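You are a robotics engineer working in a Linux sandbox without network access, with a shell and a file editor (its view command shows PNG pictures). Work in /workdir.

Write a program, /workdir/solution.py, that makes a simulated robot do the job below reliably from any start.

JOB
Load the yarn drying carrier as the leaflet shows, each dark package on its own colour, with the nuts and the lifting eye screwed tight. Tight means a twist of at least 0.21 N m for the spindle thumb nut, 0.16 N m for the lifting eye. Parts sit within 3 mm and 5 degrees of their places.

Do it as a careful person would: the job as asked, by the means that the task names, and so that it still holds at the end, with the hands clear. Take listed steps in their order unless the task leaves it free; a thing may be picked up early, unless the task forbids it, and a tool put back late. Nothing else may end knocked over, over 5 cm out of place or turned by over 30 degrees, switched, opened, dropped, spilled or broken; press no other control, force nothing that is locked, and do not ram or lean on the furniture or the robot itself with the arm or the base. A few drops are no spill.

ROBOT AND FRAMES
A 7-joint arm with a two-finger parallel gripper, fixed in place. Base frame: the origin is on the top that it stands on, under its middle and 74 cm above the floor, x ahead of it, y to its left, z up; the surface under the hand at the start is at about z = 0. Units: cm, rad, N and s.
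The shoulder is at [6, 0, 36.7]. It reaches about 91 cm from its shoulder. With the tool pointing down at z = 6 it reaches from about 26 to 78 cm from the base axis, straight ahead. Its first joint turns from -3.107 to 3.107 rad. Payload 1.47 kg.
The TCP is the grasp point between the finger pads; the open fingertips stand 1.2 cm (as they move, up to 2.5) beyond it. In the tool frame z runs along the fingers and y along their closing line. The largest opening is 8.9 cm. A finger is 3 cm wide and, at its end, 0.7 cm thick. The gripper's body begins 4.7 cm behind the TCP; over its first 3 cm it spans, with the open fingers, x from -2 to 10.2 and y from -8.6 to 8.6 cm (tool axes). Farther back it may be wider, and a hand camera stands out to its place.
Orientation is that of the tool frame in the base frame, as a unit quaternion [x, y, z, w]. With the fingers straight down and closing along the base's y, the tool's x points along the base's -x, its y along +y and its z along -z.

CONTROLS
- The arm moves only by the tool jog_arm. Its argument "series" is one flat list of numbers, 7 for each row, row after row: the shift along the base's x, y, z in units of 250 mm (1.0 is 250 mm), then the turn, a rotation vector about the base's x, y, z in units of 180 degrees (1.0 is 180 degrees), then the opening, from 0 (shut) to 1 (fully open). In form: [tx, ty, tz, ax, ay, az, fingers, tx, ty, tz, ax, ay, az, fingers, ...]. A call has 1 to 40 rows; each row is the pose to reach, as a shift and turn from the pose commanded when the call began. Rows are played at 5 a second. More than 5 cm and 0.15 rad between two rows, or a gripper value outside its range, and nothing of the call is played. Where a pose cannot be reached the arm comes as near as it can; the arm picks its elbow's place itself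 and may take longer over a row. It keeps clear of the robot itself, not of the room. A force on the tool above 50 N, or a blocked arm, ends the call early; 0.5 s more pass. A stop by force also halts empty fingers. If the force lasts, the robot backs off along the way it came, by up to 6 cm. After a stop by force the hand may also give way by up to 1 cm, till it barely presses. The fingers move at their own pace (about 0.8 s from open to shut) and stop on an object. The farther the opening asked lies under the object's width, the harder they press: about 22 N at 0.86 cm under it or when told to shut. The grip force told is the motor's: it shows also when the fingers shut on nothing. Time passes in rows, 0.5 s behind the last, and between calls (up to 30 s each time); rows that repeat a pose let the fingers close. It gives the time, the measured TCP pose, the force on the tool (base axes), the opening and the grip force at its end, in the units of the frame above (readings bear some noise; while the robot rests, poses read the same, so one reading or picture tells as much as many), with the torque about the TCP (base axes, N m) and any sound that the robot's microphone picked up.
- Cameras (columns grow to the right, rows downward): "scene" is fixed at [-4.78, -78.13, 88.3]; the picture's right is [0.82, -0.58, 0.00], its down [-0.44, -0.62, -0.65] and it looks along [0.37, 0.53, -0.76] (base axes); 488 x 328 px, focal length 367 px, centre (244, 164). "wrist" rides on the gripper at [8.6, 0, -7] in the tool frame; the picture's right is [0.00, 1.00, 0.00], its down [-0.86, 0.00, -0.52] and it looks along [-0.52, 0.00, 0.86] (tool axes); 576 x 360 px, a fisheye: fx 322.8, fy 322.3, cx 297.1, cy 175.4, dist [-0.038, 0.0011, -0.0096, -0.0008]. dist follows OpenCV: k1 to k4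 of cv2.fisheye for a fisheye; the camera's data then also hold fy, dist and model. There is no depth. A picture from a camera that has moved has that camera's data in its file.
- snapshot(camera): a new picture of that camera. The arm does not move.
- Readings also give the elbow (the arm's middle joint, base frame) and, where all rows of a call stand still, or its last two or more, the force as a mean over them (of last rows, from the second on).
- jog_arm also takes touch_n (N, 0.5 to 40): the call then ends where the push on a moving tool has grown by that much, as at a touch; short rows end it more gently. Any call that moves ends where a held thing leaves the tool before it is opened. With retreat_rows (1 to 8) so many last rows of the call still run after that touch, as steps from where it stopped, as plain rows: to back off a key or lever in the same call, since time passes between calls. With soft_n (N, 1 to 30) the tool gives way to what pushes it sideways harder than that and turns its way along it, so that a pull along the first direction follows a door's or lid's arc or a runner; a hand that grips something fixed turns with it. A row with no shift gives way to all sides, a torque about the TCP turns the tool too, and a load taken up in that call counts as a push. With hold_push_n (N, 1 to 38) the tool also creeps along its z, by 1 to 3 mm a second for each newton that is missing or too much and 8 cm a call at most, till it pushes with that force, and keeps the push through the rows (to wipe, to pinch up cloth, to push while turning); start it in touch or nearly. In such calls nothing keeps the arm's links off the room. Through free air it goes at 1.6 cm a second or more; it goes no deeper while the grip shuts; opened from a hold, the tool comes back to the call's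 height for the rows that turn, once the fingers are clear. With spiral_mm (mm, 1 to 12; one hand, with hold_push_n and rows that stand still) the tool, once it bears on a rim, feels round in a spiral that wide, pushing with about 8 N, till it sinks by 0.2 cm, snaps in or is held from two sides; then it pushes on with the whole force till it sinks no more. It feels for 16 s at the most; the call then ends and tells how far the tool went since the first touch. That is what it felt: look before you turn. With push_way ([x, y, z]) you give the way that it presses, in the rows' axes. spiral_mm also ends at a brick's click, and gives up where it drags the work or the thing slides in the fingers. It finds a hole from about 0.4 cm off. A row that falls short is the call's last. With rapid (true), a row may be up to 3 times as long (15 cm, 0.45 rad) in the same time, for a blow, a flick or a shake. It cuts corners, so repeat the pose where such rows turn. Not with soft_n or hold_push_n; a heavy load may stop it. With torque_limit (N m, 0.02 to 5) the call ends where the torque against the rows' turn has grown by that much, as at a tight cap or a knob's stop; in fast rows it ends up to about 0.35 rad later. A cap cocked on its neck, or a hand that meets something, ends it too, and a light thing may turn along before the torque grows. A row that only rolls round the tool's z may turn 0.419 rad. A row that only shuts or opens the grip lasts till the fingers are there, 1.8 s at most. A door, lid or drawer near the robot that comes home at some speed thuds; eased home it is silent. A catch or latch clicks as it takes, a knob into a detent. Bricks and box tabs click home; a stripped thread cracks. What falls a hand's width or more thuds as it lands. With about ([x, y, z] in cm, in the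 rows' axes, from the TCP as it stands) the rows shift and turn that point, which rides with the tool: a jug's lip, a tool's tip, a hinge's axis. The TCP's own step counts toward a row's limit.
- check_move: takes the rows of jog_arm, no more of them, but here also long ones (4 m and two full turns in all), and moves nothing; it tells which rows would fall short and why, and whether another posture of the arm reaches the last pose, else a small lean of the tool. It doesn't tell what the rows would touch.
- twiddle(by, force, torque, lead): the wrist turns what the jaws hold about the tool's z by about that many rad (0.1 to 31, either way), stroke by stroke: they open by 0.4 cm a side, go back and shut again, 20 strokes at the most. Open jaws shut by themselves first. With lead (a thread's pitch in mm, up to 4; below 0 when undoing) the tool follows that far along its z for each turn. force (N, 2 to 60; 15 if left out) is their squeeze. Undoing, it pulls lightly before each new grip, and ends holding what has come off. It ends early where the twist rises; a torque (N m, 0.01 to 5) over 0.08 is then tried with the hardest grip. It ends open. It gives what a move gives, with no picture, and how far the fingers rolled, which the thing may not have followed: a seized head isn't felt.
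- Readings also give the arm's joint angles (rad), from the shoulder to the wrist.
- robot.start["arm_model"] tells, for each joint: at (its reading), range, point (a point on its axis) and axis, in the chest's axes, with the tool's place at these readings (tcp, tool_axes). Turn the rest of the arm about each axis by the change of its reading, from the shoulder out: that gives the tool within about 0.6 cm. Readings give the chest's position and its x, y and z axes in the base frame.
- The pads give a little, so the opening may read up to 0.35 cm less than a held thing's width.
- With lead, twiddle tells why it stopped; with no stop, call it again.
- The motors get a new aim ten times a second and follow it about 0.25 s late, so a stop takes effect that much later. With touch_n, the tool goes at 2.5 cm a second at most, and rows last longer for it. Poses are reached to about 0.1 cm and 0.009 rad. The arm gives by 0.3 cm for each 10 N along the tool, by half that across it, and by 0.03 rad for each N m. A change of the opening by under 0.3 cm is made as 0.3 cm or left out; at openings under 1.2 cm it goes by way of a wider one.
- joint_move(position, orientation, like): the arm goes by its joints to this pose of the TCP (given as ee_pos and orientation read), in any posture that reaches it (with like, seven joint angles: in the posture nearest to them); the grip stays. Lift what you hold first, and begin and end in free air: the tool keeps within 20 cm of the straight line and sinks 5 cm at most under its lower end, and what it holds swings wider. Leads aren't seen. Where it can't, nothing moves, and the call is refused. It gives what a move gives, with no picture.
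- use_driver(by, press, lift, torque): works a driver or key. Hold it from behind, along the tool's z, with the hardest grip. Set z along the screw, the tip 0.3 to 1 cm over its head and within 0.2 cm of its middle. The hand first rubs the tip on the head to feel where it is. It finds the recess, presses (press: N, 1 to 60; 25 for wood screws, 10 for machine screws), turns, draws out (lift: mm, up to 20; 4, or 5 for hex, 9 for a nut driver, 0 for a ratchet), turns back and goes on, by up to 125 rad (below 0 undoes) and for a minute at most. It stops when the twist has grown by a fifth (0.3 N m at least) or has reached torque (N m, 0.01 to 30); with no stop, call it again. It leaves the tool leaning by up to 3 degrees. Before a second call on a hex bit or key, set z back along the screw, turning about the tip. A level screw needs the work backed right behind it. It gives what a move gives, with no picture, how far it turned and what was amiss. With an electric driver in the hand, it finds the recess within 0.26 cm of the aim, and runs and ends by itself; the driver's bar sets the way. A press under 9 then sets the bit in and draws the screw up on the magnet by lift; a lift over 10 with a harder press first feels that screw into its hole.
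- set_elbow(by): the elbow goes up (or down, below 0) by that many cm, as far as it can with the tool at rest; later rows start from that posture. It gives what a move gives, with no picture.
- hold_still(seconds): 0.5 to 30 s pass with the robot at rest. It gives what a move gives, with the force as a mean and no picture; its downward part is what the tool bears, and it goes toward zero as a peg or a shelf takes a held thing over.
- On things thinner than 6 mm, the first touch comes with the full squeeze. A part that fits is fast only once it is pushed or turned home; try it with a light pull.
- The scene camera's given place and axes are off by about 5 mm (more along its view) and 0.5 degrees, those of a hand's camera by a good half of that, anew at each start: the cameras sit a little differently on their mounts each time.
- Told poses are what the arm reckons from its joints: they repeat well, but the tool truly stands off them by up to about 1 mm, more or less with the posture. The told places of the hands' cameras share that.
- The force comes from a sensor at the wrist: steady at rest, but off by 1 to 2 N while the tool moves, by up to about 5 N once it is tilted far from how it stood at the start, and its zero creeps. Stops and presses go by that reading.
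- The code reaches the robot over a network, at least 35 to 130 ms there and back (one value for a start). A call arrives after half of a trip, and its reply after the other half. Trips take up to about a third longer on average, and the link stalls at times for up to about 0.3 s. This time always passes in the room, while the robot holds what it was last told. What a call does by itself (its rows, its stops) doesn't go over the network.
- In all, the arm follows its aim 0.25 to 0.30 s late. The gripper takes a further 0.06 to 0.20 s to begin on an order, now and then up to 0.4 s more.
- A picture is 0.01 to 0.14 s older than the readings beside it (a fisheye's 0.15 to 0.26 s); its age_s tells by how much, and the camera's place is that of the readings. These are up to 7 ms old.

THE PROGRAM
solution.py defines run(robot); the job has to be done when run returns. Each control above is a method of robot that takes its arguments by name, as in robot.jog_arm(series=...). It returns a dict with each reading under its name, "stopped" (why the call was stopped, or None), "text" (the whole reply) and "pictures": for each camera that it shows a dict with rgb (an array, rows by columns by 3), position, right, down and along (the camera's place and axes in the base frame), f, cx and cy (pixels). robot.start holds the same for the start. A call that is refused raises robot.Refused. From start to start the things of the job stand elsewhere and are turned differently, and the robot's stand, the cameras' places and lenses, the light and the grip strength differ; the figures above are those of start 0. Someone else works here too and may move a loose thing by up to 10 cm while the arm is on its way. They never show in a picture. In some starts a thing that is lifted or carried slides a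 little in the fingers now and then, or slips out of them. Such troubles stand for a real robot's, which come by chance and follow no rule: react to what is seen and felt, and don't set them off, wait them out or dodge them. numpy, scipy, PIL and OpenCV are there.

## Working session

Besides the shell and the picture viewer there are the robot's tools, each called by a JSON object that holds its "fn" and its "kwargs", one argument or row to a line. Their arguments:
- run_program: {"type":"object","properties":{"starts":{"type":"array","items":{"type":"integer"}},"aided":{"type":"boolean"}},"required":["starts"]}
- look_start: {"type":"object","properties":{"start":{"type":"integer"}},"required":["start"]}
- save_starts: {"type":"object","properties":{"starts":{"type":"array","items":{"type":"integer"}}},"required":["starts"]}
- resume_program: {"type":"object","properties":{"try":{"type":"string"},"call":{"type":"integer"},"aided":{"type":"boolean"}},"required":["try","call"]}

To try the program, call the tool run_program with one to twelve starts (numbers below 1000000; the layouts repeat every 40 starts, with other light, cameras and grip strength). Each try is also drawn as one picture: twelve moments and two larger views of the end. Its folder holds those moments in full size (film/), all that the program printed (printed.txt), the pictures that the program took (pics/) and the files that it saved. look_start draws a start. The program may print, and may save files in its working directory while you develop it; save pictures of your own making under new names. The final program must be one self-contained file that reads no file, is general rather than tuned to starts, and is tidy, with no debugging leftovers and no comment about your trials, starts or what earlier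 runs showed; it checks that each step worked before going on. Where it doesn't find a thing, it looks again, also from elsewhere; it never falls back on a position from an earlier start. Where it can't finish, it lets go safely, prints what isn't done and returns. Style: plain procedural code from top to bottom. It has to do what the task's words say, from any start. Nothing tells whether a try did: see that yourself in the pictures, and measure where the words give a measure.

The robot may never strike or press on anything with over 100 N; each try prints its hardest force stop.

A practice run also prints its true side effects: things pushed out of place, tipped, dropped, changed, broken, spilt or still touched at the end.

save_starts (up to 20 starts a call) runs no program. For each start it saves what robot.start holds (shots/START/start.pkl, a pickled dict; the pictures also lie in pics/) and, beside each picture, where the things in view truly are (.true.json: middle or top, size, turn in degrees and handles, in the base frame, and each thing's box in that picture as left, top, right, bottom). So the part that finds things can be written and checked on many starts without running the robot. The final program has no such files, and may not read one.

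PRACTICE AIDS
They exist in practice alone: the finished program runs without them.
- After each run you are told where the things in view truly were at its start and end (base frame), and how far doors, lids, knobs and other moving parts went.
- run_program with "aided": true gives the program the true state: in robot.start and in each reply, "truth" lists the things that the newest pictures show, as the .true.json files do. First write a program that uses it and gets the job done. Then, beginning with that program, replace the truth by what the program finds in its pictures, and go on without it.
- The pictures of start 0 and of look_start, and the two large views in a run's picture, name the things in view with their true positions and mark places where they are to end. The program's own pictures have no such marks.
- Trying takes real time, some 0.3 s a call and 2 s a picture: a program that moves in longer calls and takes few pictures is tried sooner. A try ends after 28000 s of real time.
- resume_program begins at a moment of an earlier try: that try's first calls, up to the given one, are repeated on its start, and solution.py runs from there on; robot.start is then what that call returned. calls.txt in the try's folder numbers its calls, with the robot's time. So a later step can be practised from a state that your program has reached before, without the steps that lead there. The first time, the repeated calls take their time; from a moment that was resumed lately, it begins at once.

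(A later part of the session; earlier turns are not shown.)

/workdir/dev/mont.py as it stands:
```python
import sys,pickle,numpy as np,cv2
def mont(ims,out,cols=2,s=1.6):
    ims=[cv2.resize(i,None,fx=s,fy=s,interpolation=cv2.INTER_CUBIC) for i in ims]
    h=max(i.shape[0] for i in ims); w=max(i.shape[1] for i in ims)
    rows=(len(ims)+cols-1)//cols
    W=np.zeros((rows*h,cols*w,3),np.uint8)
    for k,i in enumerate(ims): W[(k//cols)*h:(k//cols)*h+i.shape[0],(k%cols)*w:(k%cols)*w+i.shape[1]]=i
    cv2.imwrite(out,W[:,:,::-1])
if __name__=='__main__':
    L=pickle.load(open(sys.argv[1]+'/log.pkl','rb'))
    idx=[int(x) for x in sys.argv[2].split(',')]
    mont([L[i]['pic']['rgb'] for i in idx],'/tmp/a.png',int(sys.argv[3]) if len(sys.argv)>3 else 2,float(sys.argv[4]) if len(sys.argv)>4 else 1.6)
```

```bash
cd /workdir; cat dev/k5.py; cat dev/vt.py dev/truth.py
```

```text
# ---------------------------------------------------------------- taking and putting down

HELD = {}  # the part in the fingers, with its place and axes in the tool frame
LEANS = np.array([0, 0.2, -0.2, 0.4, -0.4, 0.6, -0.6])
CLEAR = 1.3  # how much wider than a part the fingers open


def load_balls():
    return balls_of(HELD) if HELD else ()


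def held_pose():
    return NOW["place"] + NOW["turn"] @ HELD["place"], NOW["turn"] @ HELD["turn"]


def still_holding():
    return bool(HELD) and abs(NOW["width"] - HELD["width"]) < 0.4


def travel_height(part):
    return 44.0 if part.get("kind") == "eye" else 34.0


def rise(robot):
    """Go straight up out of the things on the table, and on to the nearest gate."""
    height = max(travel_height(HELD), NOW["place"][2])
    clear = np.array([*NOW["place"][:2], min(NOW["place"][2] + height - 26, height)])
    return jog(robot, [(clear, NOW["turn"]), (gate(clear, height), NOW["turn"])])


def go_to_gate(robot, ways, posts):
    """Travel to the gate of the first of the ways that the arm can follow to its end."""
    for way in ways[:1] + ways[4:40:8]:
        if travel(robot, way["high"], posts, load_balls()) and in_reach(robot, [(way[key], way["turn"]) for key in ("over", "place")]):
            return way
        if HELD and not still_holding():
            break
    return None


def settle(robot, place, turn):
    """Move to a pose, and once more if the arm stops short of it."""
    reached = jog(robot, [(place, turn)], stride=2.0)
    if reached and length((NOW["place"] - place)[:2]) > 0.05:
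        reached = jog(robot, [(place, turn)])
    return reached


def feel_to(robot, goal, force, stride=0.4):
    """Move the TCP to a place by touch; a stop with nothing pushing on the tool is passed over."""
    turn, before = NOW["turn"], NOW["force"]
    for extra in (0, 1.5, 3):
        if jog(robot, [(goal, turn)], stride=stride, touch_n=force + extra):
            return True
        if (before - NOW["force"]) @ unit(goal - NOW["place"]) > 0.6 * force or (HELD and not still_holding()):
            break
    return False


def level(axis):
    """The least turn that takes the upright to an axis."""
    return Rotation.align_vectors([axis], [UP])[0].as_matrix()


def heading(vector):
    return np.arctan2(vector[..., 1], vector[..., 0])


def clutter(pic, points, turns, width):
    """For each grip, how much lies where the fingertips would come down beside a low part."""
    prints = np.array([[x, side * (width / 2 + y), 0] for x in np.linspace(-1.7, 1.7, 12) for y in np.linspace(0.45, 1.6, 6) for side in (1, -1)])
    return busy(pic, points[:, None] + prints @ rz(heading(turns[:, :, 1]) + np.pi / 2).transpose(0, 2, 1)).mean(1)


def grips(part):
    """The tool poses that take a part, a cost for each, and the width that the fingers shut on."""
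    kind, axis = part["kind"], part["turn"][:, 2]
    width = {"eye": 1.1}.get(kind, 2 * SHAPES[kind]["radius"])
    if not standing(part):
        # From the side, slanted toward the top end, so that the hand is still above it once the part is upright.
        heights, slants = ([9.8, 8.5, 11, 7.2, 12.2], [0.5, 0.35, 0.65, 0.2, 0.8, 0]) if kind == "eye" else ([3.4], [0.8, 0.7, 0.9])
        rank, side, order = (g.ravel() for g in np.meshgrid(range(len(heights)), [1, -1], range(len(slants))))
        slant, points = np.take(slants, order), part["place"] + np.take(heights, rank)[:, None] * axis
        turns = rz(heading(axis)) @ ry(np.arccos(axis[2])) @ pointing_down((side + 1) * np.pi / 2, side * (np.pi / 2 - slant))
        inside = np.stack([-side * np.minimum(2 * slant, 1), 0 * side, finger_reach(width) - (0.65 - 0.5 * np.sin(slant)) / np.cos(slant)], -1)
        places = points - np.einsum("nij,nj->ni", turns, inside if kind == "eye" else 0 * inside + [0, 0, 0.6])
        return places, turns, 0.3 * (rank + order) + 12 * clutter(part["pics"][0], points, turns, width) * (kind == "eye"), width
    if kind == "eye":
        yaw, lean = (g.ravel() for g in np.meshgrid(heading(part["turn"][:, 0]) + np.array([0, np.pi]), LEANS[:5]))
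        turns = pointing_down(yaw, lean)
        return middle(part) - 1.2 * turns[:, :, 2], turns, 8 * abs(lean), width
    yaw, lean = (g.ravel() for g in np.meshgrid(YAWS, LEANS))
    turns, height = part["turn"] @ pointing_down(yaw, lean), {"package": 4.3, "nut": 1.15}.get(kind, 0.6)
    bite = np.clip((height - 0.2 - 1.5 * abs(np.sin(lean))) / np.cos(lean), -0.2, 1.0)
    places = part["place"] + height * axis - (finger_reach(width) - bite)[:, None] * turns[:, :, 2]
    costs = 6 * abs(lean) + 8 * abs(turns[:, 2, 1])
    if kind != "package" and part["pics"]:
        costs += 12 * clutter(part["pics"][0], np.tile(middle(part), (len(yaw), 1)), turns, width)
    return places, turns, costs, width


def recheck(pic, part):
    """Fit a part anew to a fresh picture; tells whether it is still there."""
    shape, pic = SHAPES[part["kind"]], masked(pic, stack_balls())
    if part["kind"] == "eye":
        ring = middle(part) + 1.61 * RING @ part["turn"].T
        return in_sight(pic, ring).mean() < 0.6 or share(pic, ring, "yellow") > 0.5
    if in_sight(pic, around(middle(part), shape["radius"])).mean() < 0.8:
        return True
    edges, lean = shifted(shape["edges"], -shape["middle"] * UP), 0.15 * (part["kind"] != "nut")
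    fits = [fit([pic], edges, middle(part), part["turn"], [0.5, 0.5, 0.03, give, give, 0], (6, 3, 2, 1.2)) for give in (0, lean)]
    centre, turn, quality = fits[int(fits[1][2] > fits[0][2] + 0.12)]
    if quality < 0.42 or recognise(pic, part["kind"], centre + shape["middle"] * turn[:, 2]) != part["name"]:
        return False
    part.update(place=centre - shape["middle"] * turn[:, 2], turn=level(turn[:, 2]))
    return True


def reach_down(robot, goal, turn):
    """Come down on a grip, the last bit by touch; tells whether nothing was in the way."""
    if not jog(robot, [(goal + 5.0 * UP, turn), (goal + 3.0 * UP, turn)], stride=2.5):
        return False
    return feel_to(robot, goal, 5) or (NOW["place"][2] < goal[2] + 0.35 and jog(robot, [(NOW["place"] + 0.2 * UP, turn)]))


def shut_on(robot, part, width):
    """Shut the fingers; if they hold something of that width, the part becomes the held one."""
    set_fingers(robot, 0.0)
    if abs(NOW["width"] + 0.15 - width) > 0.45:
        return False
    PARTS[:] = [other for other in PARTS if other is not part]
    centre, turn = NOW["turn"].T @ (middle(part) - NOW["place"]) * [1, 0, 1], NOW["turn"].T @ part["turn"]
    turn = Rotation.align_vectors([turn[:, 2] * [1, 0, 1]], [turn[:, 2]])[0].as_matrix() @ turn
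    HELD.update(part, width=NOW["width"], turn=turn, place=centre - SHAPES[part["kind"]]["middle"] * turn[:, 2])
    return True


def take(robot, part):
    """Take a part and lift it; tells whether it is in the fingers."""
    is_eye, shunned = part["kind"] == "eye", 0.0
    for _ in range(3):
        (places, turns, costs, width), posts = grips(part), obstacles(but_part=part)
        opening = width + CLEAR + 1.2 * (is_eye and standing(part))
        load = [[0, 0, z, 1.5] for z in range(4, 20, 3)] if is_eye and standing(part) else [[0, 0, 2.6, width / 2]]
        way = go_to_gate(robot, approaches(NOW["q"], places, turns, costs + shunned, opening, posts, load,
                                           rise=20 if is_eye and not standing(part) else 8, height=travel_height(part)), obstacles())
        if way is None:
            return False
        recheck(snap(robot), part)
        if not (jog(robot, [(way["over"], way["turn"])], opening) and recheck(snap(robot), part)):
            return False
        place, turn = (some[way["index"]] for some in grips(part)[:2])
        if reach_down(robot, place, turn) and shut_on(robot, part, width):
            jog(robot, [(NOW["place"] + 3.0 * UP, turn)], stride=0.7)
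            return still_holding() and jog(robot, [(way[key], way["turn"]) for key in ("over", "gate")]) and still_holding()
        set_fingers(robot, opening)
        jog(robot, [(way[key], way["turn"]) for key in ("over", "gate")])
        shunned += 4 * (turns[:, :, 1] @ turn[:, 1]) ** 8 * (length(places - place) < (1.6 if is_eye else 9))
    return False


def holding_upright(spot):
    """The tool pose nearest to the present one that holds the part upright with its foot at a spot."""
    turn = level(held_pose()[1][:, 2]).T @ NOW["turn"]
    return spot - turn @ HELD["place"], turn


def put_down(robot):
    """Stand the held part on a free spot and draw the hand back; tells whether it was let go there."""
    opening, spots = HELD["width"] + CLEAR + 1.5 * (HELD["kind"] == "eye"), list(SPOTS)
    while spots and still_holding():
        turns, posts = np.tile(rz(YAWS) @ HELD["turn"].T, (len(spots), 1, 1)), obstacles()
        places, costs = np.repeat(spots, len(YAWS), 0) - turns @ HELD["place"], 0.4 * np.repeat(range(len(spots)), len(YAWS))
        way = go_to_gate(robot, approaches(NOW["q"], places, turns, costs, opening, posts, load_balls(), height=travel_height(HELD)), posts)
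        if way is None:
            return False
        spot, pic = spots.pop(way["index"] // len(YAWS)), masked(snap(robot), placed(load_balls(), NOW["place"], NOW["turn"]))
        area = np.array([around(spot, radius) for radius in (0.7, 1.4, 2.1, 2.8)])
        if (in_sight(pic, area) & ~plain(pic, area)).mean() > 0.15:
            continue
        if jog(robot, [(way["over"], way["turn"]), (way["place"] + 2.0 * UP, way["turn"])], stride=2.5):
            if not feel_to(robot, way["place"] - 1.2 * UP, 3, 0.2) and still_holding():
                PARTS.append(dict(kind=HELD["kind"], name=HELD["name"], place=held_pose()[0], turn=np.eye(3), pics=[]))
                SPOTS[:] = [other for other in SPOTS if other is not spot]
                HELD.clear()
                set_fingers(robot, opening)
                jog(robot, [(NOW["place"] - 7 * NOW["turn"][:, 2], NOW["turn"])], stride=2.0)
                jog(robot, [(np.array([*NOW["place"][:2], 34.0]), NOW["turn"])])
                return True
        jog(robot, [(way[key], way["turn"]) for key in ("over", "gate")])
    return False


# ---------------------------------------------------------------- loading

def from_tool(pic):
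    """The picture with its camera given in the tool frame. The fingers hide nothing that lies between them."""
    axes = {key: pic[key] @ NOW["turn"] for key in ("right", "down", "along")}
    return dict(pic, **axes, position=(pic["position"] - NOW["place"]) @ NOW["turn"], hiders=np.zeros((0, 4)))


def measure_eye(pics):
    """See how the eye hangs in the fingers now: its ring first, then its foot, which shows best over several pictures."""
    ring, _, quality = fit(pics[-1:], RING_EDGES, middle(HELD), HELD["turn"], [0.3, 0.15, 0.3, 0, 0, 0], (12, 8, 5, 3, 2))
    ahead, aside = (g.ravel() for g in np.meshgrid(np.arange(-0.3, 0.3, 0.004), np.arange(-0.04, 0.04, 0.004)))
    turns = Rotation.from_rotvec(np.stack([aside, ahead, 0 * ahead], -1)).as_matrix() @ HELD["turn"]
    score = np.mean([edge_share(pic, ROD_EDGES, ring, turns) for pic in pics[-3:]], 0) - 0.4 * np.minimum(np.hypot(ahead, aside), 0.1)
    HELD.update(place=ring - RING_Z * turns[score.argmax(), :, 2], turn=turns[score.argmax()])
    return quality > 0.3


def measure_held(pic):
    """See how a round part sits in the fingers now."""
    shape, axis = SHAPES[HELD["kind"]], HELD["turn"][:, 2]
    angle, pivot = np.arctan2(axis[0], axis[2]), shape["height"] - (1.5 if HELD["kind"] == "package" else 0.6)
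    grip, edges = HELD["place"] + pivot * axis, shifted(shape["edges"], -pivot * UP)
    fits = [fit([pic], edges, grip + [0, 0, slid], ry(angle + swung), [0.3, 0.2, 0.3, 0, give, 0], (8, 5, 3, 1.5))
            for slid, swung, give in [(0, 0, 0)] + [(slid, swung, 0.1) for slid in (0, 0.5, 1) for swung in (0, 0.25, -0.25)]]
    moved = max(fits[1:], key=lambda f: f[2])
    place, turn, quality = moved if moved[2] > fits[0][2] + 0.08 else fits[0]
    if quality > 0.35:
        HELD.update(place=place - pivot * turn[:, 2], turn=turn)
    return quality > 0.35


def aim(pic, index):
    """Fit the carrier to a close picture, then the top of one spindle; gives that spindle's place or None."""
    pic = masked(masked(pic, stack_balls()), placed(load_balls(), NOW["place"], NOW["turn"]) if HELD else ())
    place, turn, quality = fit_carrier([pic], CARRIER["place"], CARRIER["turn"])
    if quality < 0.4:
        return None
    CARRIER.update(place=place, turn=turn)
    if index == 3:
        return place
    return fit([pic], spindle_edges(index), spindle(index), np.eye(3), [0.1, 0.1, 0, 0, 0, 0], (3, 2, 1.5))[0]


def hover(robot, index, foot):
    """Bring the held part upright over a spindle's tip, by sight; tells whether it got there."""
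    is_eye, turns, pics = index == 3, rz(YAWS) @ HELD["turn"].T, []
    behind_stack = 1 + np.cos(3 * (heading(turns[:, :, 0]) - heading(CARRIER["turn"][:, 0])))
    ways = approaches(NOW["q"], spindle(index, foot) - turns @ HELD["place"], turns, 3 * is_eye * behind_stack,
                      5.6 if is_eye else HELD["width"] + CLEAR, obstacles(but_spindle=index),
                      rise=TIPS[0] + 2 - foot, back=0 if is_eye else 3.5, height=travel_height(HELD))
    way = go_to_gate(robot, ways, obstacles())
    if way is None or not jog(robot, [(way["over"], way["turn"])]):
        return False
    for _ in range(5):
        pic = snap(robot)
        pics.append(from_tool(pic))
        target = aim(pic, index) if still_holding() and (measure_eye(pics) if is_eye else measure_held(pics[-1])) else None
        if target is None:
            return False
        place, turn = held_pose()
        if turn[2, 2] > np.cos(0.05) and place[2] < TIPS[index] + 4:
            return settle(robot, *holding_upright(target + (TIPS[index] + 0.7) * UP))
        jog(robot, [holding_upright(np.array([*(target if is_eye else place)[:2], max(TIPS[index] + 2.5, place[2] - 7)]))], stride=2.5)
    return False


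def shows_seated(pic, index, name):
    """Whether a picture shows the newest part of a stack down in its place."""
    kind, foot = STACKS[index][-1], spindle(index, stack_top(STACKS[index][:-1]))
    if kind == "eye":
        place, turn, quality = fit([pic], SHAPES[kind]["edges"], foot, rz(heading(NOW["turn"][:, 0])), [0.15, 0.15, 0.3, 0, 0, 0.2], (6, 4, 3, 2))
        return quality > 0.4 and abs(place[2] - foot[2]) < 0.7
    if kind != "nut":
        pic = masked(pic, [[*spindle(index, z), 0.8] for z in np.arange(stack_top(STACKS[index]) + 1.5, TIPS[index], 0.8)])
    place, _, quality = fit([pic], SHAPES[kind]["edges"], foot, np.eye(3), [0.15, 0.15, 0.3, 0, 0, 0], (5, 3, 2, 1.5))
    return quality > 0.4 and abs(place[2] - foot[2]) < 0.45 and recognise(pic, kind, place + SHAPES[kind]["height"] * UP) == name


def seated(robot, index, name):
    """Draw the hand up and look whether the newest part is in its place, if need be from two more sides."""
    turn, up = NOW["turn"], np.array([*NOW["place"][:2], max(NOW["place"][2] + 5, 23)])
    jog(robot, [(up, turn), (up + UP - 3.5 * unit(turn[:, 0] * [1, 1, 0]), turn)])
    good = shows_seated(snap(robot), index, name)
    rise(robot)
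    for side in (1, -1):
        if not good and view(robot, spindle(index), side, obstacles()):
            pic = snap(robot)
            good = aim(pic, index) is not None and shows_seated(pic, index, name)
    return good


def slip_on(robot, index):
    """Slide the held part down a spindle as far as the hand can follow, and let go; tells whether it is in its place."""
    kind, name, lowest = HELD["kind"], HELD["name"], TIPS[index] - 4.3
    foot = max(stack_top(STACKS[index]) + 0.15, lowest + HELD["place"] @ HELD["turn"][:, 2])
    if not hover(robot, index, foot):
        return False
    goal = np.array([*NOW["place"][:2], max(NOW["place"][2] + foot - held_pose()[0][2], lowest)])
    if not feel_to(robot, goal, 7, 0.5) and still_holding() and held_pose()[0][2] > max(foot + 0.4, 15.8):
        note(robot.jog_arm(series=[0.0] * 35, hold_push_n=5, spiral_mm=4, push_way=[0, 0, -1]))
        feel_to(robot, np.array([*NOW["place"][:2], goal[2]]), 10, 0.5)
        if still_holding() and held_pose()[0][2] > max(foot + 0.4, 16.6):
            return False
    set_fingers(robot, HELD["width"] + CLEAR)
    HELD.clear()
    STACKS[index].append(kind)
    if seated(robot, index, name):
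        return True
    STACKS[index].pop()
    return False
import sys,pickle,time; sys.path.insert(0,'/workdir/dev')
for f in ('k0','k1','k2','k2b','k3','k4','k5','k6'): exec(open(f'/workdir/dev/{f}.py').read())
from truth import *
from mont import mont
np.set_printoptions(precision=2,suppress=True,linewidth=200)
def load(run):
    L=pickle.load(open(f'/workdir/runs/{run}/log.pkl','rb')); out=[]
    for l in L:
        if l.get('cam','wrist')!='wrist': out.append(None); continue
        R=l['R'] if 'R' in l else Rotation.from_quat(l['q']).as_matrix()
        b=finger_balls(l.get('w',7)); 
        out.append(dict(l['pic'],place=l['p'],turn=R,truth=l.get('truth'),hiders=np.column_stack([l['p']+b[:,:3]@R.T,b[:,3]+0.2])))
    return out
def white(pics):
    px=np.concatenate([p['rgb'][::4,::4].reshape(-1,3) for p in pics if p]).astype(float)
    s=np.ptp(px,axis=1)/px.max(1).clip(1); b=px.mean(1)
    CAMERA['white']=np.median(px[(s<.25)&(b>np.percentile(b,55))],0)
KIND=lambda t:'package' if 'yarn' in t['name'] else 'spacer' if 'spacer' in t['name'] else 'plate' if 'plate' in t['name'] else 'nut' if 'nut' in t['name'] else 'eye' if 'eye' in t['name'] else 'carrier'
def tparts(T):
    out=[]
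    for t in T:
        k=KIND(t)
        if k=='carrier':
            for nm,a in zip(DARK,np.radians(t['yaw']+np.array([-90,30,150]))): out.append(dict(kind='seat',name=nm,place=np.array([t['centre'][0]+6.5*np.cos(a),t['centre'][1]+6.5*np.sin(a),2.7]),tilt=0))
        elif k!='eye': out.append(dict(kind=k,name=t['name'].split()[0] if k=='package' else k,place=np.array([*t['centre'][:2],t['foot_top_z'][0]]),tilt=t['tilt']))
    return out
def overlay(pic,model,place,turn,half=None,K=4):
    P,_,f=edge_points(pic,model,place,turn); uv=project(pic,P); ok=f&in_sight(pic,P)
    c=uv.mean(0); half=half or int(abs(uv-c).max()*1.25)+4; K=200/half
    M=np.array([[K,0,200-K*c[0]],[0,K,200-K*c[1]]]); im=cv2.warpAffine(pic['rgb'],M,(400,400),flags=cv2.INTER_CUBIC)
    for p in uv[ok]: cv2.circle(im,tuple(int(round(x*4)) for x in (p-c)*K+200),5,(255,0,255),-1,cv2.LINE_AA,2)
    return im
import os
def prepared(run):
    pics=load(run); white(pics); f=f'/workdir/runs/{run}/cal.pkl'
    if not os.path.exists(f):
        CAMERA['mount']=np.zeros(6)
        F=[s for p in pics for k in SHAPES if k!='eye' for s in sightings(p,k,2.7 if k=='seat' else .4)]
        G=grouped(F); calibrate(G)
        for s in F: s['pic']=[i for i,p in enumerate(pics) if p is s['pic']][0]
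        pickle.dump((CAMERA['mount'],G),open(f,'wb'))
    CAMERA['mount'],G=pickle.load(open(f,'rb'))
    for g in G:
        for s in g: s['pic']=pics[s['pic']]
    return pics,G
SURV=[f'014_start{n}' for n in [1,2,3,4,6,7,8,9,10,11,14,23]]
def logof(run): return pickle.load(open(f'/workdir/runs/{run}/log.pkl','rb'))
def restore(l):
    NOW.update(place=l['p'],turn=l['R'],width=l['w']); HELD.clear(); HELD.update(l['held']); CAMERA.update(l['cam']); CARRIER.clear(); CARRIER.update(l['carrier'])
    for a,b in zip(STACKS,l['stacks']): a[:]=b
    PARTS[:]=[dict(p) for p in l['parts']]
    return l['pic']
import json,pickle,numpy as np
def truth(n):
    T={}
    for cam in ('scene','wrist'):
        for t in json.load(open(f'/workdir/shots/{n}/pics/000_{cam}.true.json'))['things']:
            T[(t['name'],tuple(t['centre']))]=t
    return list(T.values())
LAY=[n for n in range(40) if n!=5]
```

```bash
cd /workdir; for s in 3 ; do echo == $s; grep -n "do_step 0 nut" -A70 runs/018_start$s/trace.txt | cut -c1-260; done; cat runs/018_start3/printed.txt | tail -5
```

```text
== 3
423: > do_step 0 nut nut t=514
424-  > take {nut [20.26  1.5   0.5 ]} t=514
425-   way 56 rank 0 cost 5.1 z[-0.17  0.1  -0.98] x[ 0.85 -0.49 -0.2 ] q[-0.58  0.51  0.79  2.82  2.   -0.25 -1.3 ]
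426-   snap 62 [30.89  2.26 34.04]
427-     fit recheck ([20.22  1.52  1.35], z[ 0. -0.  1.], 0.95)
428-     fit recheck ([20.22  1.52  1.35], z[ 0. -0.  1.], 0.95)
429-   < recheck { } {nut [20.26  1.5   0.5 ]} = True
430-   snap 63 [20.52  1.38 11.4 ]
431-     fit recheck ([20.19  1.46  1.35], z[-0.  0.  1.], 0.91)
432-     fit recheck ([20.19  1.46  1.35], z[-0.  0.  1.], 0.91)
433-   < recheck { } {nut [20.22  1.52  0.5 ]} = True
434-   #356 jog_arm {'touch_n': 5} p [20.55  1.31  3.36] w 4.4 F [0.1, 0.0, 0.0] T [-0.01, 0.01, 0.01]   
435-   < reach_down  = True
436-   < shut_on {nut [20.19  1.46  0.5 ]} 3.10 = True
437-  < take  = True
438-  > screw_on 0 t=533
439-   > hover 0 17.00 t=533
440-    REFUSED joint_move [-0.28  0.05  1.41  2.11  1.73 -0.15 -0.63] [ 0.88 -0.61  0.07  2.52  0.07  1.43  0.13] it found no way there; nothing moved
441-    REFUSED joint_move [-0.28  0.05  1.41  2.11  1.73 -0.15 -0.63] [ 0.3  -0.28  0.74  2.32  0.9   0.64 -0.25] it found no way there; nothing moved
442-    way 149 rank 0 cost 0.8 z[-0.14 -0.14 -0.98] x[ 0.69  0.69 -0.2 ] q[ 0.87 -0.45  0.08  2.84  0.08  0.95  0.1 ]
443-    snap 64 [16.84 16.93 23.18]
444-    < measure_held { } = True
445-      held [ 0.2  -0.    2.89] [-0.2   0.   -0.98] -> [-0.01  0.1   3.02] [-0.2   0.   -0.98]
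446-    < aim { } 0 = [19.14 19.3   0.  ]
447-   < hover  = True
448-   #368 jog_arm {'touch_n': 3} p [19.53 19.8  21.18] w 3.08 F [-0.1, 0.0, 0.4] T [-0.03, -0.01, 0.01] STOP stopped in row 6: the force on the tool changed by as much as was asked; the commanded pose now lies on the ro {'stopped in row 6': "the force on the
449-   #369 jog_arm {'touch_n': 4.5} p [19.52 19.79 21.15] w 3.08 F [-0.3, -0.3, -0.4] T [0.04, -0.04, 0.01] STOP stopped in row 3: the force on the tool changed by as much as was asked; the commanded pose now lies on the ro {'stopped in row 3': "the force on 
450-   #370 jog_arm {'touch_n': 6} p [19.54 19.81 21.13] w 3.08 F [-0.5, -0.4, 0.1] T [0.03, -0.06, 0.01] STOP stopped in row 3: the force on the tool changed by as much as was asked; the commanded pose now lies on the ro {'stopped in row 3': "the force on the
451-   #371 jog_arm {'hold_push_n': 5, 'spiral_mm': 3, 'push_way': [0, 0, -1]} p [19.51 19.68 20.79] w 3.0 F [-1.1, 0.2, 1.1] T [0.03, 0.02, 0.0] STOP stopped in row 5: it sank and bears again, or is held from two sides; the commanded pose is now the measured 
452-   way 157 rank 0 cost 0.9 z[-0. -0. -1.] x[ 0.49  0.87 -0.  ] q[ 0.96 -0.7   0.01  3.01  0.01  0.83 -0.1 ]
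453-   #377 jog_arm {'touch_n': 5} p [19.13 19.17 20.44] w 4.32 F [-0.2, 0.1, 0.0] T [-0.03, -0.04, 0.0]   
454-   < reach_down  = True
455-   > run_down 0 t=563
456-   < run_down  = False
457-   > seated 0 nut t=566
458-    snap 65 [17.49 16.19 26.47]
459-      fit shows_seated ([19.05 19.25 17.21], z[-0.  0.  1.], 0.47)
460-    < shows_seated { } 0 nut = True
461-   < seated  = True
462-  < screw_on  = False
463-  > free_hand  t=570
464-  < free_hand  = True
465- < do_step  = False
Not done: nut, nut, nut, eye
stacks [5, 4, 4, 0] t 572 cpu 48
```

```bash
cd /workdir; sed -n '371,386p' runs/018_start3/calls.txt | cut -c1-330; for s in 10 54 15; do echo == $s; grep -n "do_step 0 nut" -A270 runs/018_start$s/trace.txt | grep -v "fit recheck\|< recheck\|snap" | cut -c1-175 | sed 's/STOP stopped in/STOP/; s/jog_arm//' ; done | head -190
```

```text
371 514.1 s snapshot
372 517.5 s joint_move
373 519.7 s joint_move
374 519.7 s check_move
375 520.8 s hold_still
376 520.8 s snapshot
377 522.9 s jog_arm
378 523.9 s hold_still
379 524.0 s snapshot
380 525.2 s jog_arm
381 527.4 s jog_arm
382 528.6 s jog_arm
383 530.4 s jog_arm
384 532.8 s jog_arm
385 535.6 s joint_move
386 537.0 s joint_move
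== 10
490: > do_step 0 nut nut t=676
491-  > take {nut [ 21.75 -10.89   0.5 ]} t=676
492-   way 50 rank 0 cost 3.3 z[-0. -0. -1.] x[ 0.71  0.71 -0.  ] q[ 0.23  0.72 -1.02  2.96 -1.21 -0.64 -0.3 ]
501-   #444  {'touch_n': 5} p [ 21.78 -10.98   3.16] w 4.4 F [-0.5, 0.1, 0.0] T [-0.01, -0.06, 0.02]   
502-   < reach_down  = True
503-   < shut_on {nut [ 21.76 -10.96   0.5 ]} 3.10 = True
504-  < take  = True
505-  > screw_on 0 t=695
506-   > hover 0 17.00 t=695
507-    REFUSED joint_move [ 1.05  0.68 -2.17  2.31 -2.57 -1.31  0.95] [ 0.47 -0.17 -0.8   1.62 -2.34 -1.11 -0.26] it found no way there; nothing moved
508-    way 108 rank 0 cost 1.7 z[ 0.  0. -1.] x[-0.26 -0.97 -0.  ] q[-0.23 -0.39  0.81  2.74 -2.71 -0.73 -1.1 ]
510-    < measure_held { } = True
511-      held [ 0.03 -0.    2.67] [-0.  0. -1.] -> [-0.23  0.09  2.68] [-0. -0. -1.]
512-    < aim { } 0 = [18.68 13.2   0.  ]
513-   < hover  = True
514-   #456  {'touch_n': 3} p [18.75 12.89 20.91] w 3.12 F [-0.7, 0.6, 0.7] T [-0.01, -0.01, 0.03] STOP row 6: the force on the tool changed by as much as wa
515-   #457  {'touch_n': 4.5} p [18.74 12.93 20.87] w 3.12 F [-0.7, 0.7, 0.5] T [-0.02, -0.02, 0.03] STOP row 2: the force on the tool changed by as much as 
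516-   #458  {'touch_n': 6} p [18.74 12.93 20.86] w 3.12 F [-0.9, 0.5, 0.7] T [0.02, 0.01, 0.03] STOP row 2: the force on the tool changed by as much as was 
517-   #459  {'hold_push_n': 5, 'spiral_mm': 3, 'push_way': [0, 0, -1]} p [18.62 13.1  20.37] w 3.12 F [0.0, 0.0, 0.6] T [-0.02, -0.04, 0.03] STOP row 5: it 
518-   > run_down 0 t=720
519-    < roll -0.75 = (-0.75, False)
520-    #465  {'torque_limit': 0.14} p [18.84 13.22 20.24] w 3.12 F [2.9, -7.7, 1.0] T [-0.02, 0.03, 0.03]   
521-    < roll 1.50 0.40 = (1.51, False)
522-    < roll -1.50 = (-1.52, False)
523-    #469  {'torque_limit': 0.14} p [19.02 13.36 20.31] w 3.0 F [7.5, -4.2, 2.5] T [0.08, -0.08, 0.05]   
524-    < roll 1.50 0.40 = (1.51, False)
525-    < roll -1.50 = (-1.51, False)
526-    #473  {'torque_limit': 0.14} p [18.95 13.29 20.18] w 3.12 F [10.5, -1.7, 0.3] T [0.07, -0.07, 0.09]   
527-    < roll 1.50 0.40 = (1.50, False)
528-    < roll -1.50 = (-1.51, False)
529-    #477  {'torque_limit': 0.14} p [18.88 13.27 20.26] w 3.0 F [10.5, -1.0, 0.5] T [-0.11, -0.28, 0.09]   
530-    < roll 1.50 0.40 = (1.50, False)
531-    < roll -1.35 = (-1.35, False)
532-    #481  {'torque_limit': 0.14} p [18.7  13.26 20.16] w 2.96 F [11.4, 0.6, 0.2] T [-0.2, -0.21, 0.08]   
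533-    < roll 1.35 0.40 = (1.35, False)
534-    < roll -1.50 = (-1.50, False)
535-    #485  {'torque_limit': 0.14} p [18.76 13.26 20.13] w 3.12 F [11.0, -0.3, 0.4] T [-0.04, -0.32, 0.09]   
536-    < roll 1.50 0.40 = (1.49, False)
537-    < roll -1.35 = (-1.35, False)
538-    #489  {'torque_limit': 0.14} p [18.74 13.19 20.09] w 3.12 F [10.2, -1.1, 0.4] T [-0.14, -0.15, 0.08]   
539-    < roll 1.50 0.40 = (1.50, False)
540-    < roll -1.50 = (-1.50, False)
541-    #493  {'torque_limit': 0.14} p [18.81 13.23 20.09] w 3.0 F [7.8, -1.9, 0.2] T [-0.01, -0.14, 0.08]   
542-    < roll 1.50 0.40 = (1.50, False)
543-    < roll -1.35 = (-1.35, False)
544-    #497  {'torque_limit': 0.14} p [18.71 13.24 20.06] w 3.0 F [6.8, -3.2, 0.1] T [0.19, 0.05, 0.03]   
545-    < roll 1.35 0.40 = (1.35, False)
546-    < roll -1.35 = (-1.36, False)
547-    #501  {'torque_limit': 0.14} p [18.77 13.16 19.99] w 3.04 F [4.5, -3.5, 0.2] T [-0.03, -0.01, 0.09]   
548-    < roll 1.50 0.40 = (1.50, False)
549-    < roll -1.50 = (-1.51, False)
550-    #505  {'torque_limit': 0.14} p [18.79 13.17 20.02] w 3.12 F [2.9, -6.5, 0.9] T [-0.1, -0.04, 0.1]   
551-    < roll 1.50 0.40 = (1.51, False)
552-    < roll -1.50 = (-1.51, False)
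553-    #509  {'torque_limit': 0.14} p [18.82 13.18 19.94] w 3.0 F [1.9, -5.8, 1.2] T [-0.13, -0.05, 0.08]   
554-    < roll 1.50 0.40 = (1.51, False)
555-    < roll -1.50 = (-1.51, False)
556-    #513  {'torque_limit': 0.14} p [18.8  13.17 19.98] w 3.12 F [-1.1, -7.0, 5.1] T [-0.07, -0.06, 0.09]   
557-    < roll 1.50 0.40 = (1.51, False)
558-    < roll -1.35 = (-1.37, False)
559-    #517  {'torque_limit': 0.14} p [18.9  13.15 19.81] w 3.12 F [4.7, -9.4, 0.1] T [0.01, -0.04, 0.11]   
560-    < roll 1.50 0.40 = (1.51, False)
561-    < roll -1.50 = (-1.51, False)
562-    #521  {'torque_limit': 0.14} p [18.88 13.15 19.96] w 3.0 F [4.8, -6.7, 3.2] T [-0.1, -0.08, 0.1]   
563-    < roll 1.50 0.40 = (1.50, False)
564-    < roll -1.50 = (-1.51, False)
565-    #525  {'torque_limit': 0.14} p [18.85 13.16 19.8 ] w 3.08 F [7.0, -5.0, 0.4] T [-0.13, -0.22, 0.09]   
566-    < roll 1.50 0.25 = (1.50, False)
567-    < roll -1.50 = (-1.51, False)
568-    #529  {'torque_limit': 0.14} p [18.81 13.15 19.8 ] w 3.08 F [5.4, -5.9, 0.6] T [-0.05, -0.11, 0.09]   
569-    < roll 1.50 0.25 = (1.50, False)
570-    < roll -1.50 = (-1.51, False)
571-    #533  {'torque_limit': 0.14} p [18.81 13.14 19.82] w 3.0 F [6.3, -8.1, 3.0] T [0.03, 0.06, 0.05]   
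572-    < roll 1.50 0.25 = (1.51, False)
573-    < roll -1.50 = (-1.51, False)
574-    #537  {'torque_limit': 0.14} p [18.85 13.16 19.69] w 3.12 F [4.9, -5.0, 0.5] T [-0.07, -0.08, 0.1]   
575-    < roll 1.50 0.25 = (1.51, False)
576-    < roll -1.50 = (-1.51, False)
577-    #541  {'torque_limit': 0.14} p [18.75 13.14 19.77] w 3.04 F [3.3, -7.1, 3.3] T [-0.27, -0.25, 0.1]   
578-    < roll 1.50 0.25 = (1.50, False)
579-    < roll -1.35 = (-1.35, False)
580-    #545  {'torque_limit': 0.14} p [18.83 13.12 19.66] w 3.0 F [4.6, -7.1, 1.4] T [-0.48, -0.35, 0.1]   
581-    < roll 1.50 0.25 = (1.50, False)
582-    < roll -1.50 = (-1.51, False)
583-    #549  {'torque_limit': 0.14} p [18.8  13.1  19.69] w 3.12 F [4.7, -6.6, 0.6] T [-0.36, -0.2, 0.1]   
584-    < roll 1.50 0.25 = (1.51, False)
585-    < roll -1.50 = (-1.52, False)
586-    #553  {'torque_limit': 0.14} p [18.75 13.1  19.63] w 3.04 F [2.2, -10.4, 2.0] T [-0.28, -0.26, 0.11]   
587-    < roll 1.50 0.25 = (1.50, False)
588-    < roll -1.35 = (-1.35, False)
589-    #557  {'torque_limit': 0.14} p [18.82 13.04 19.58] w 2.96 F [3.6, -7.1, 1.1] T [-0.52, -0.28, 0.11]   
590-    < roll 1.50 0.25 = (1.50, False)
591-    < roll -1.50 = (-1.51, False)
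592-    #561  {'torque_limit': 0.14} p [18.76 13.05 19.6 ] w 3.12 F [3.1, -6.9, 1.2] T [-0.08, -0.22, 0.12]   
593-    < roll 1.50 0.25 = (1.50, False)
594-    < roll -1.50 = (-1.51, False)
595-    #565  {'torque_limit': 0.14} p [18.6  13.49 19.57] w 3.0 F [-1.8, 1.5, -0.2] T [-0.11, 0.06, -0.09] STOP row 4: the torque grew by the amount asked; 
596-    < roll 1.50 0.25 = (0.55, True)
597-    #567  {'torque_limit': 0.32} p [18.65 13.44 19.57] w 3.0 F [-0.6, 0.0, 0.0] T [-0.13, -0.08, -0.28] STOP row 4: the torque grew by the amount asked; 
598-    < roll 1.00 0.05 = (0.16, True)
599-    < roll -0.60 = (-0.60, False)
600-    #571  {'torque_limit': 0.32} p [18.61 13.34 19.51] w 3.0 F [-0.9, 3.1, -0.1] T [-0.51, -0.27, 0.06] STOP row 18: the torque grew by the amount asked;
601-    < roll 1.00 0.05 = (0.74, True)
602-   < run_down  = True
603-   > seated 0 nut t=899
605-      fit shows_seated ([18.57 13.22 16.83], z[-0.  0.  1.], 0.46)
606-    < shows_seated { } 0 nut = False
608-    < aim { } 0 = [18.27 13.15  0.  ]
609-      fit shows_seated ([18.29 13.15 17.03], z[ 0. -0.  1.], 0.97)
610-    < shows_seated { } 0 nut = True
611-   < seated  = True
612-  < screw_on  = True
613- < do_step  = True
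614- > do_step 1 nut nut t=906
615-  > take {nut [ 20.59 -21.17   0.5 ]} t=906
616-   way 48 rank 0 cost 2.3 z[-0. -0. -1.] x[ 0.  1. -0.] q[-0.63  0.51 -0.59  2.64 -1.82 -0.28 -0.9 ]
625-  < take  = False
626-  > free_hand  t=916
627-  < free_hand  = True
628-  > survey  t=920
637-   < find_carrier  = True
638-   < eye_in  = {eye [30.79 34.22 -0.68]}
643-   < eye_in  = {eye [31.8  34.7   0.58]}
644-  < survey  = True
645-    found [24.76 13.27  0.  ] missing [] spots [array([22., 43.]), array([ 8., 33.]), array([ 9., 42.]), array([35., -9.]), array([ 9., 51.]), array([ 38., -33.])] [('nut'
646-  > take {nut [23.42 -3.75  0.5 ]} t=985
647-   way 22 rank 0 cost 4.9 z[ 0.  0. -1.] x[-0. -1. -0.] q[ 1.86 -1.11 -2.03  2.96  1.2  -1.03  0.1 ]
656-  < take  = False
657-  > free_hand  t=1004
658-  < free_hand  = True
659-  > survey  t=1008
668-   < find_carrier  = True
669-   < eye_in  = {eye [31.88 34.53  0.6 ]}
674-   < eye_in  = {eye [31.63 34.78  0.26]}
675-  < survey  = True
676-    found [24.72 13.35  0.  ] missing [] spots [array([22., 43.]), array([ 8., 38.]), array([ 9., 47.]), array([35., -9.]), array([ 38., -33.]), array([ 29., -33.])] [('nu
677-  > take {nut [ 20.68 -21.03   0.5 ]} t=1070
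678-   way 51 rank 0 cost 2.5 z[ 0.  0. -1.] x[-0. -1. -0.] q[ 0.61  0.93 -1.1   2.77  1.74  0.82 -0.5 ]
687-   #687  {'touch_n': 5} p [ 20.56 -21.07   3.15] w 4.4 F [-0.8, 0.8, -0.4] T [-0.12, -0.1, 0.03]   
688-   < reach_down  = True
689-   < shut_on {nut [ 20.59 -21.05   0.5 ]} 3.10 = True
690-  < take  = True
691-  > screw_on 1 t=1098
692-   > hover 1 17.00 t=1098
693-    REFUSED joint_move [ 1.17  1.1  -2.44  2.6   0.62  1.54 -0.05] [ 1.46  0.05 -1.47  1.73 -0.23  1.18 -1.1 ] it found no way there; nothing moved
694-    REFUSED joint_move [ 1.3   0.59 -1.95  2.16  0.2   1.36 -0.59] [ 1.46  0.05 -1.47  1.73 -0.23  1.18 -1.1 ] it found no way there; nothing moved
695-    way 161 rank 0 cost 1.3 z[-0. -0. -1.] x[-0.97 -0.26  0.  ] q[ 1.3  -1.18 -1.09  2.93 -1.02  1.29 -2.3 ]
697-    < measure_held { } = True
698-      held [-0.02  0.    2.65] [ 0. -0. -1.] -> [-0.26  0.1   2.8 ] [ 0. -0. -1.]
699-    < aim { } 1 = [28.03  7.77  0.  ]
700-   < hover  = True
701-   #699  {'touch_n': 3} p [27.98  7.63 20.8 ] w 2.96 F [-0.3, 0.7, -0.4] T [-0.09, -0.15, 0.02] STOP row 6: the force on the tool changed by as much as w
702-   #700  {'touch_n': 4.5} p [27.93  7.65 20.84] w 2.96 F [-0.2, 0.5, 0.1] T [-0.12, -0.15, 0.02] STOP row 2: the force on the tool changed by as much as 
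703-   #701  {'touch_n': 6} p [27.94  7.64 20.81] w 2.96 F [1.7, 0.0, 3.2] T [-0.13, -0.21, 0.02]   
704-   #702  {'hold_push_n': 5, 'spiral_mm': 3, 'push_way': [0, 0, -1]} p [28.14  7.67 20.32] w 2.96 F [-0.8, -0.4, -0.2] T [0.07, -0.33, -0.01] STOP row 5: 
705-   > run_down 1 t=1122
706-    < roll -0.45 = (-0.45, False)
707-    #708  {'torque_limit': 0.14} p [28.15  7.46 20.09] w 3.0 F [-9.6, -10.4, 4.8] T [-0.28, 0.16, 0.08]   
708-    < roll 1.95 0.40 = (1.96, False)
709-    < roll -1.95 = (-1.96, False)
710-    #712  {'torque_limit': 0.14} p [28.62  7.22 20.1 ] w 3.0 F [-0.3, -6.7, -4.3] T [0.07, -0.27, 0.04] STOP row 5: the torque grew by the amount asked; 
711-    < roll 2.55 0.40 = (1.41, True)
712-    #714  {'torque_limit': 0.32} p [28.29  7.55 20.42] w 3.0 F [-5.2, -16.1, 6.9] T [-0.51, -0.13, 0.03]   
713-    < roll 1.00 0.05 = (1.00, False)
714-    < roll -2.40 = (-2.42, False)
715-    #718  {'torque_limit': 0.14} p [27.96  7.74 20.09] w 2.96 F [-1.6, -15.7, 6.9] T [-0.34, -0.25, -0.02]   
716-    < roll 3.45 0.40 = (3.45, False)
717-   < run_down  = False
718-   > seated 1 nut t=1151
720-      fit shows_seated ([28.24  7.63 17.18], z[ 0. -0.  1.], 0.85)
721-    < shows_seated { } 1 nut = True
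722-   < seated  = True
723-  < screw_on  = False
724-  > free_hand  t=1155
725-  < free_hand  = True
726- < do_step  = False
== 54
460: > do_step 0 nut nut t=614
461-  > take {nut [ 18.12 -10.85   0.5 ]} t=614
462-   way 50 rank 0 cost 4.9 z[-0.19  0.05 -0.98] x[ 0.95 -0.25 -0.2 ] q[-0.02  0.59 -0.83  2.73 -2.03 -0.36  1.5 ]
471-   #410  {'touch_n': 5} p [ 18.16 -11.01   3.35] w 4.39 F [-0.3, 0.3, -0.1] T [-0.02, -0.05, -0.02]   
472-   < reach_down  = True
473-   < shut_on {nut [ 17.84 -10.97   0.5 ]} 3.10 = True
474-  < take  = True
475-  > screw_on 0 t=633
476-   > hover 0 17.00 t=633
477-    REFUSED joint_move [ 0.43 -0.12 -1.19  1.79 -1.77 -0.23  1.17] [ 0.22 -0.58 -0.41  2.46 -0.29  1.43 -0.29] it found no way there; nothing moved
478-    REFUSED joint_move [ 0.43 -0.12 -1.19  1.79 -1.77 -0.23  1.17] [ 0.32 -0.35 -0.8   2.13 -1.03  0.6   0.44] it found no way there; nothing moved
479-    way 134 rank 0 cost 0.8 z[-0.19 -0.05 -0.98] x[ 0.95  0.26 -0.2 ] q[ 0.28 -0.23 -0.51  2.63 -0.26  0.91 -0.3 ]
```

```bash
cd /workdir; ls runs | tr '\n' ' '; grep -l twiddle runs/*/calls.txt; for f in $(grep -l twiddle runs/*/calls.txt | head -4); do d=$(dirname $f); echo == $d; grep -i "twiddle\|stroke" $d/printed.txt $d/trace.txt 2>/dev/null | cut -c1-520 | head -8; done
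```

```text
002_start1 004_start0 005_start24 006_start33 007_start33 008_start33 009_start0 009_start13 009_start24 010_start33 011_start33 012_start33 013_start0 013_start12 013_start15 013_start23 013_start7 013_start9 014_start1 014_start10 014_start11 014_start14 014_start2 014_start23 014_start3 014_start4 014_start6 014_start7 014_start8 014_start9 015_start11 015_start2 015_start4 016_start10 016_start2 016_start4 016_start8 017_start10 017_start11 017_start14 017_start2 018_start0 018_start10 018_start12 018_start15 018_start3 018_start41 018_start48 018_start54 runs/007_start33/calls.txt
runs/008_start33/calls.txt
runs/009_start24/calls.txt
runs/010_start33/calls.txt
runs/011_start33/calls.txt
== runs/007_start33
runs/007_start33/printed.txt:TW {'by': 3, 'lead': 1.25, 'torque': 0.3} {'stopped': None, 't': 174.4, 'ee_pos': [39.81, 18.18, 20.81], 'orientation': [0.917, -0.399, -0.003, 0.002], 'wrist_force': [-0.2, -0.4, -0.1], 'mean force': [-0.06, -0.39, -0.2], 'wrist_torque': [0.06, -0.02, 0.0], 'width': 4.64, 'gripper_force': 0.0, 'joint angles': [-0.379, -0.136, 0.874, 2.513, 0.162, 0.728, 1.19], 'elbow': [6.9, 4.0, 66.2], 'stops so far': '1, the hardest at 50 N', 'fingers rolled': 3.002, 'strokes': 3} 27.9
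runs/007_start33/printed.txt:TW {'by': 31, 'lead': 1.25, 'torque': 0.3} {'stopped': None, 't': 240.5, 'ee_pos': [39.83, 18.25, 20.48], 'orientation': [-0.265, 0.964, -0.004, 0.003], 'wrist_force': [0.2, -0.3, -0.2], 'mean force': [0.16, -0.29, -0.11], 'wrist_torque': [0.04, 0.03, 0.0], 'width': 4.73, 'gripper_force': 0.1, 'joint angles': [-0.098, -0.103, 0.597, 2.525, 0.077, 0.696, 3.046], 'elbow': [7.6, 2.81, 66.3], 'stops so far': '1, the hardest at 50 N', 'fingers rolled': 17.628, 'strokes': 7} 102.0
== runs/008_start33
runs/008_start33/printed.txt:TW {'by': 6, 'lead': 1.25, 'torque': 0.3} t 197.3 [39.72, 18.16, 19.49] w 1.39 F [0.2, -0.5, -0.1] T [0.07, 0.04, 0.0] q [0.14, -0.07, 0.36, 2.54, 0.04, 0.67, 1.3] {'mean force': '[0.56, -0.1, -0.26]', 'fingers rolled': '6.004', 'strokes': '3'}
== runs/009_start24
runs/009_start24/printed.txt:TW {'by': 6} t 37.3 [20.06, -5.95, 21.01] w 0.0 F [-0.1, 0.0, 0.0] T [0.01, -0.02, 0.0] q [-1.03, -0.44, 0.46, 2.8, -2.87, -0.77, 1.39] {'mean force': '[-0.15, -0.06, 0.05]', 'fingers rolled': '0.0', 'strokes': '0'}
== runs/010_start33
runs/010_start33/printed.txt:TW {'by': 3, 'torque': 0.3, 'lead': 1.25} t 258.3 [39.73, 18.18, 19.52] w 4.47 F [0.1, -0.3, -0.2] T [0.04, 0.02, 0.01] q [0.25, -0.07, 0.25, 2.54, 0.03, 0.66, 0.5] {'mean force': '[0.11, -0.13, -0.15]', 'fingers rolled': '0.0', 'strokes': '2'}
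runs/010_start33/printed.txt:strokes: 2
```

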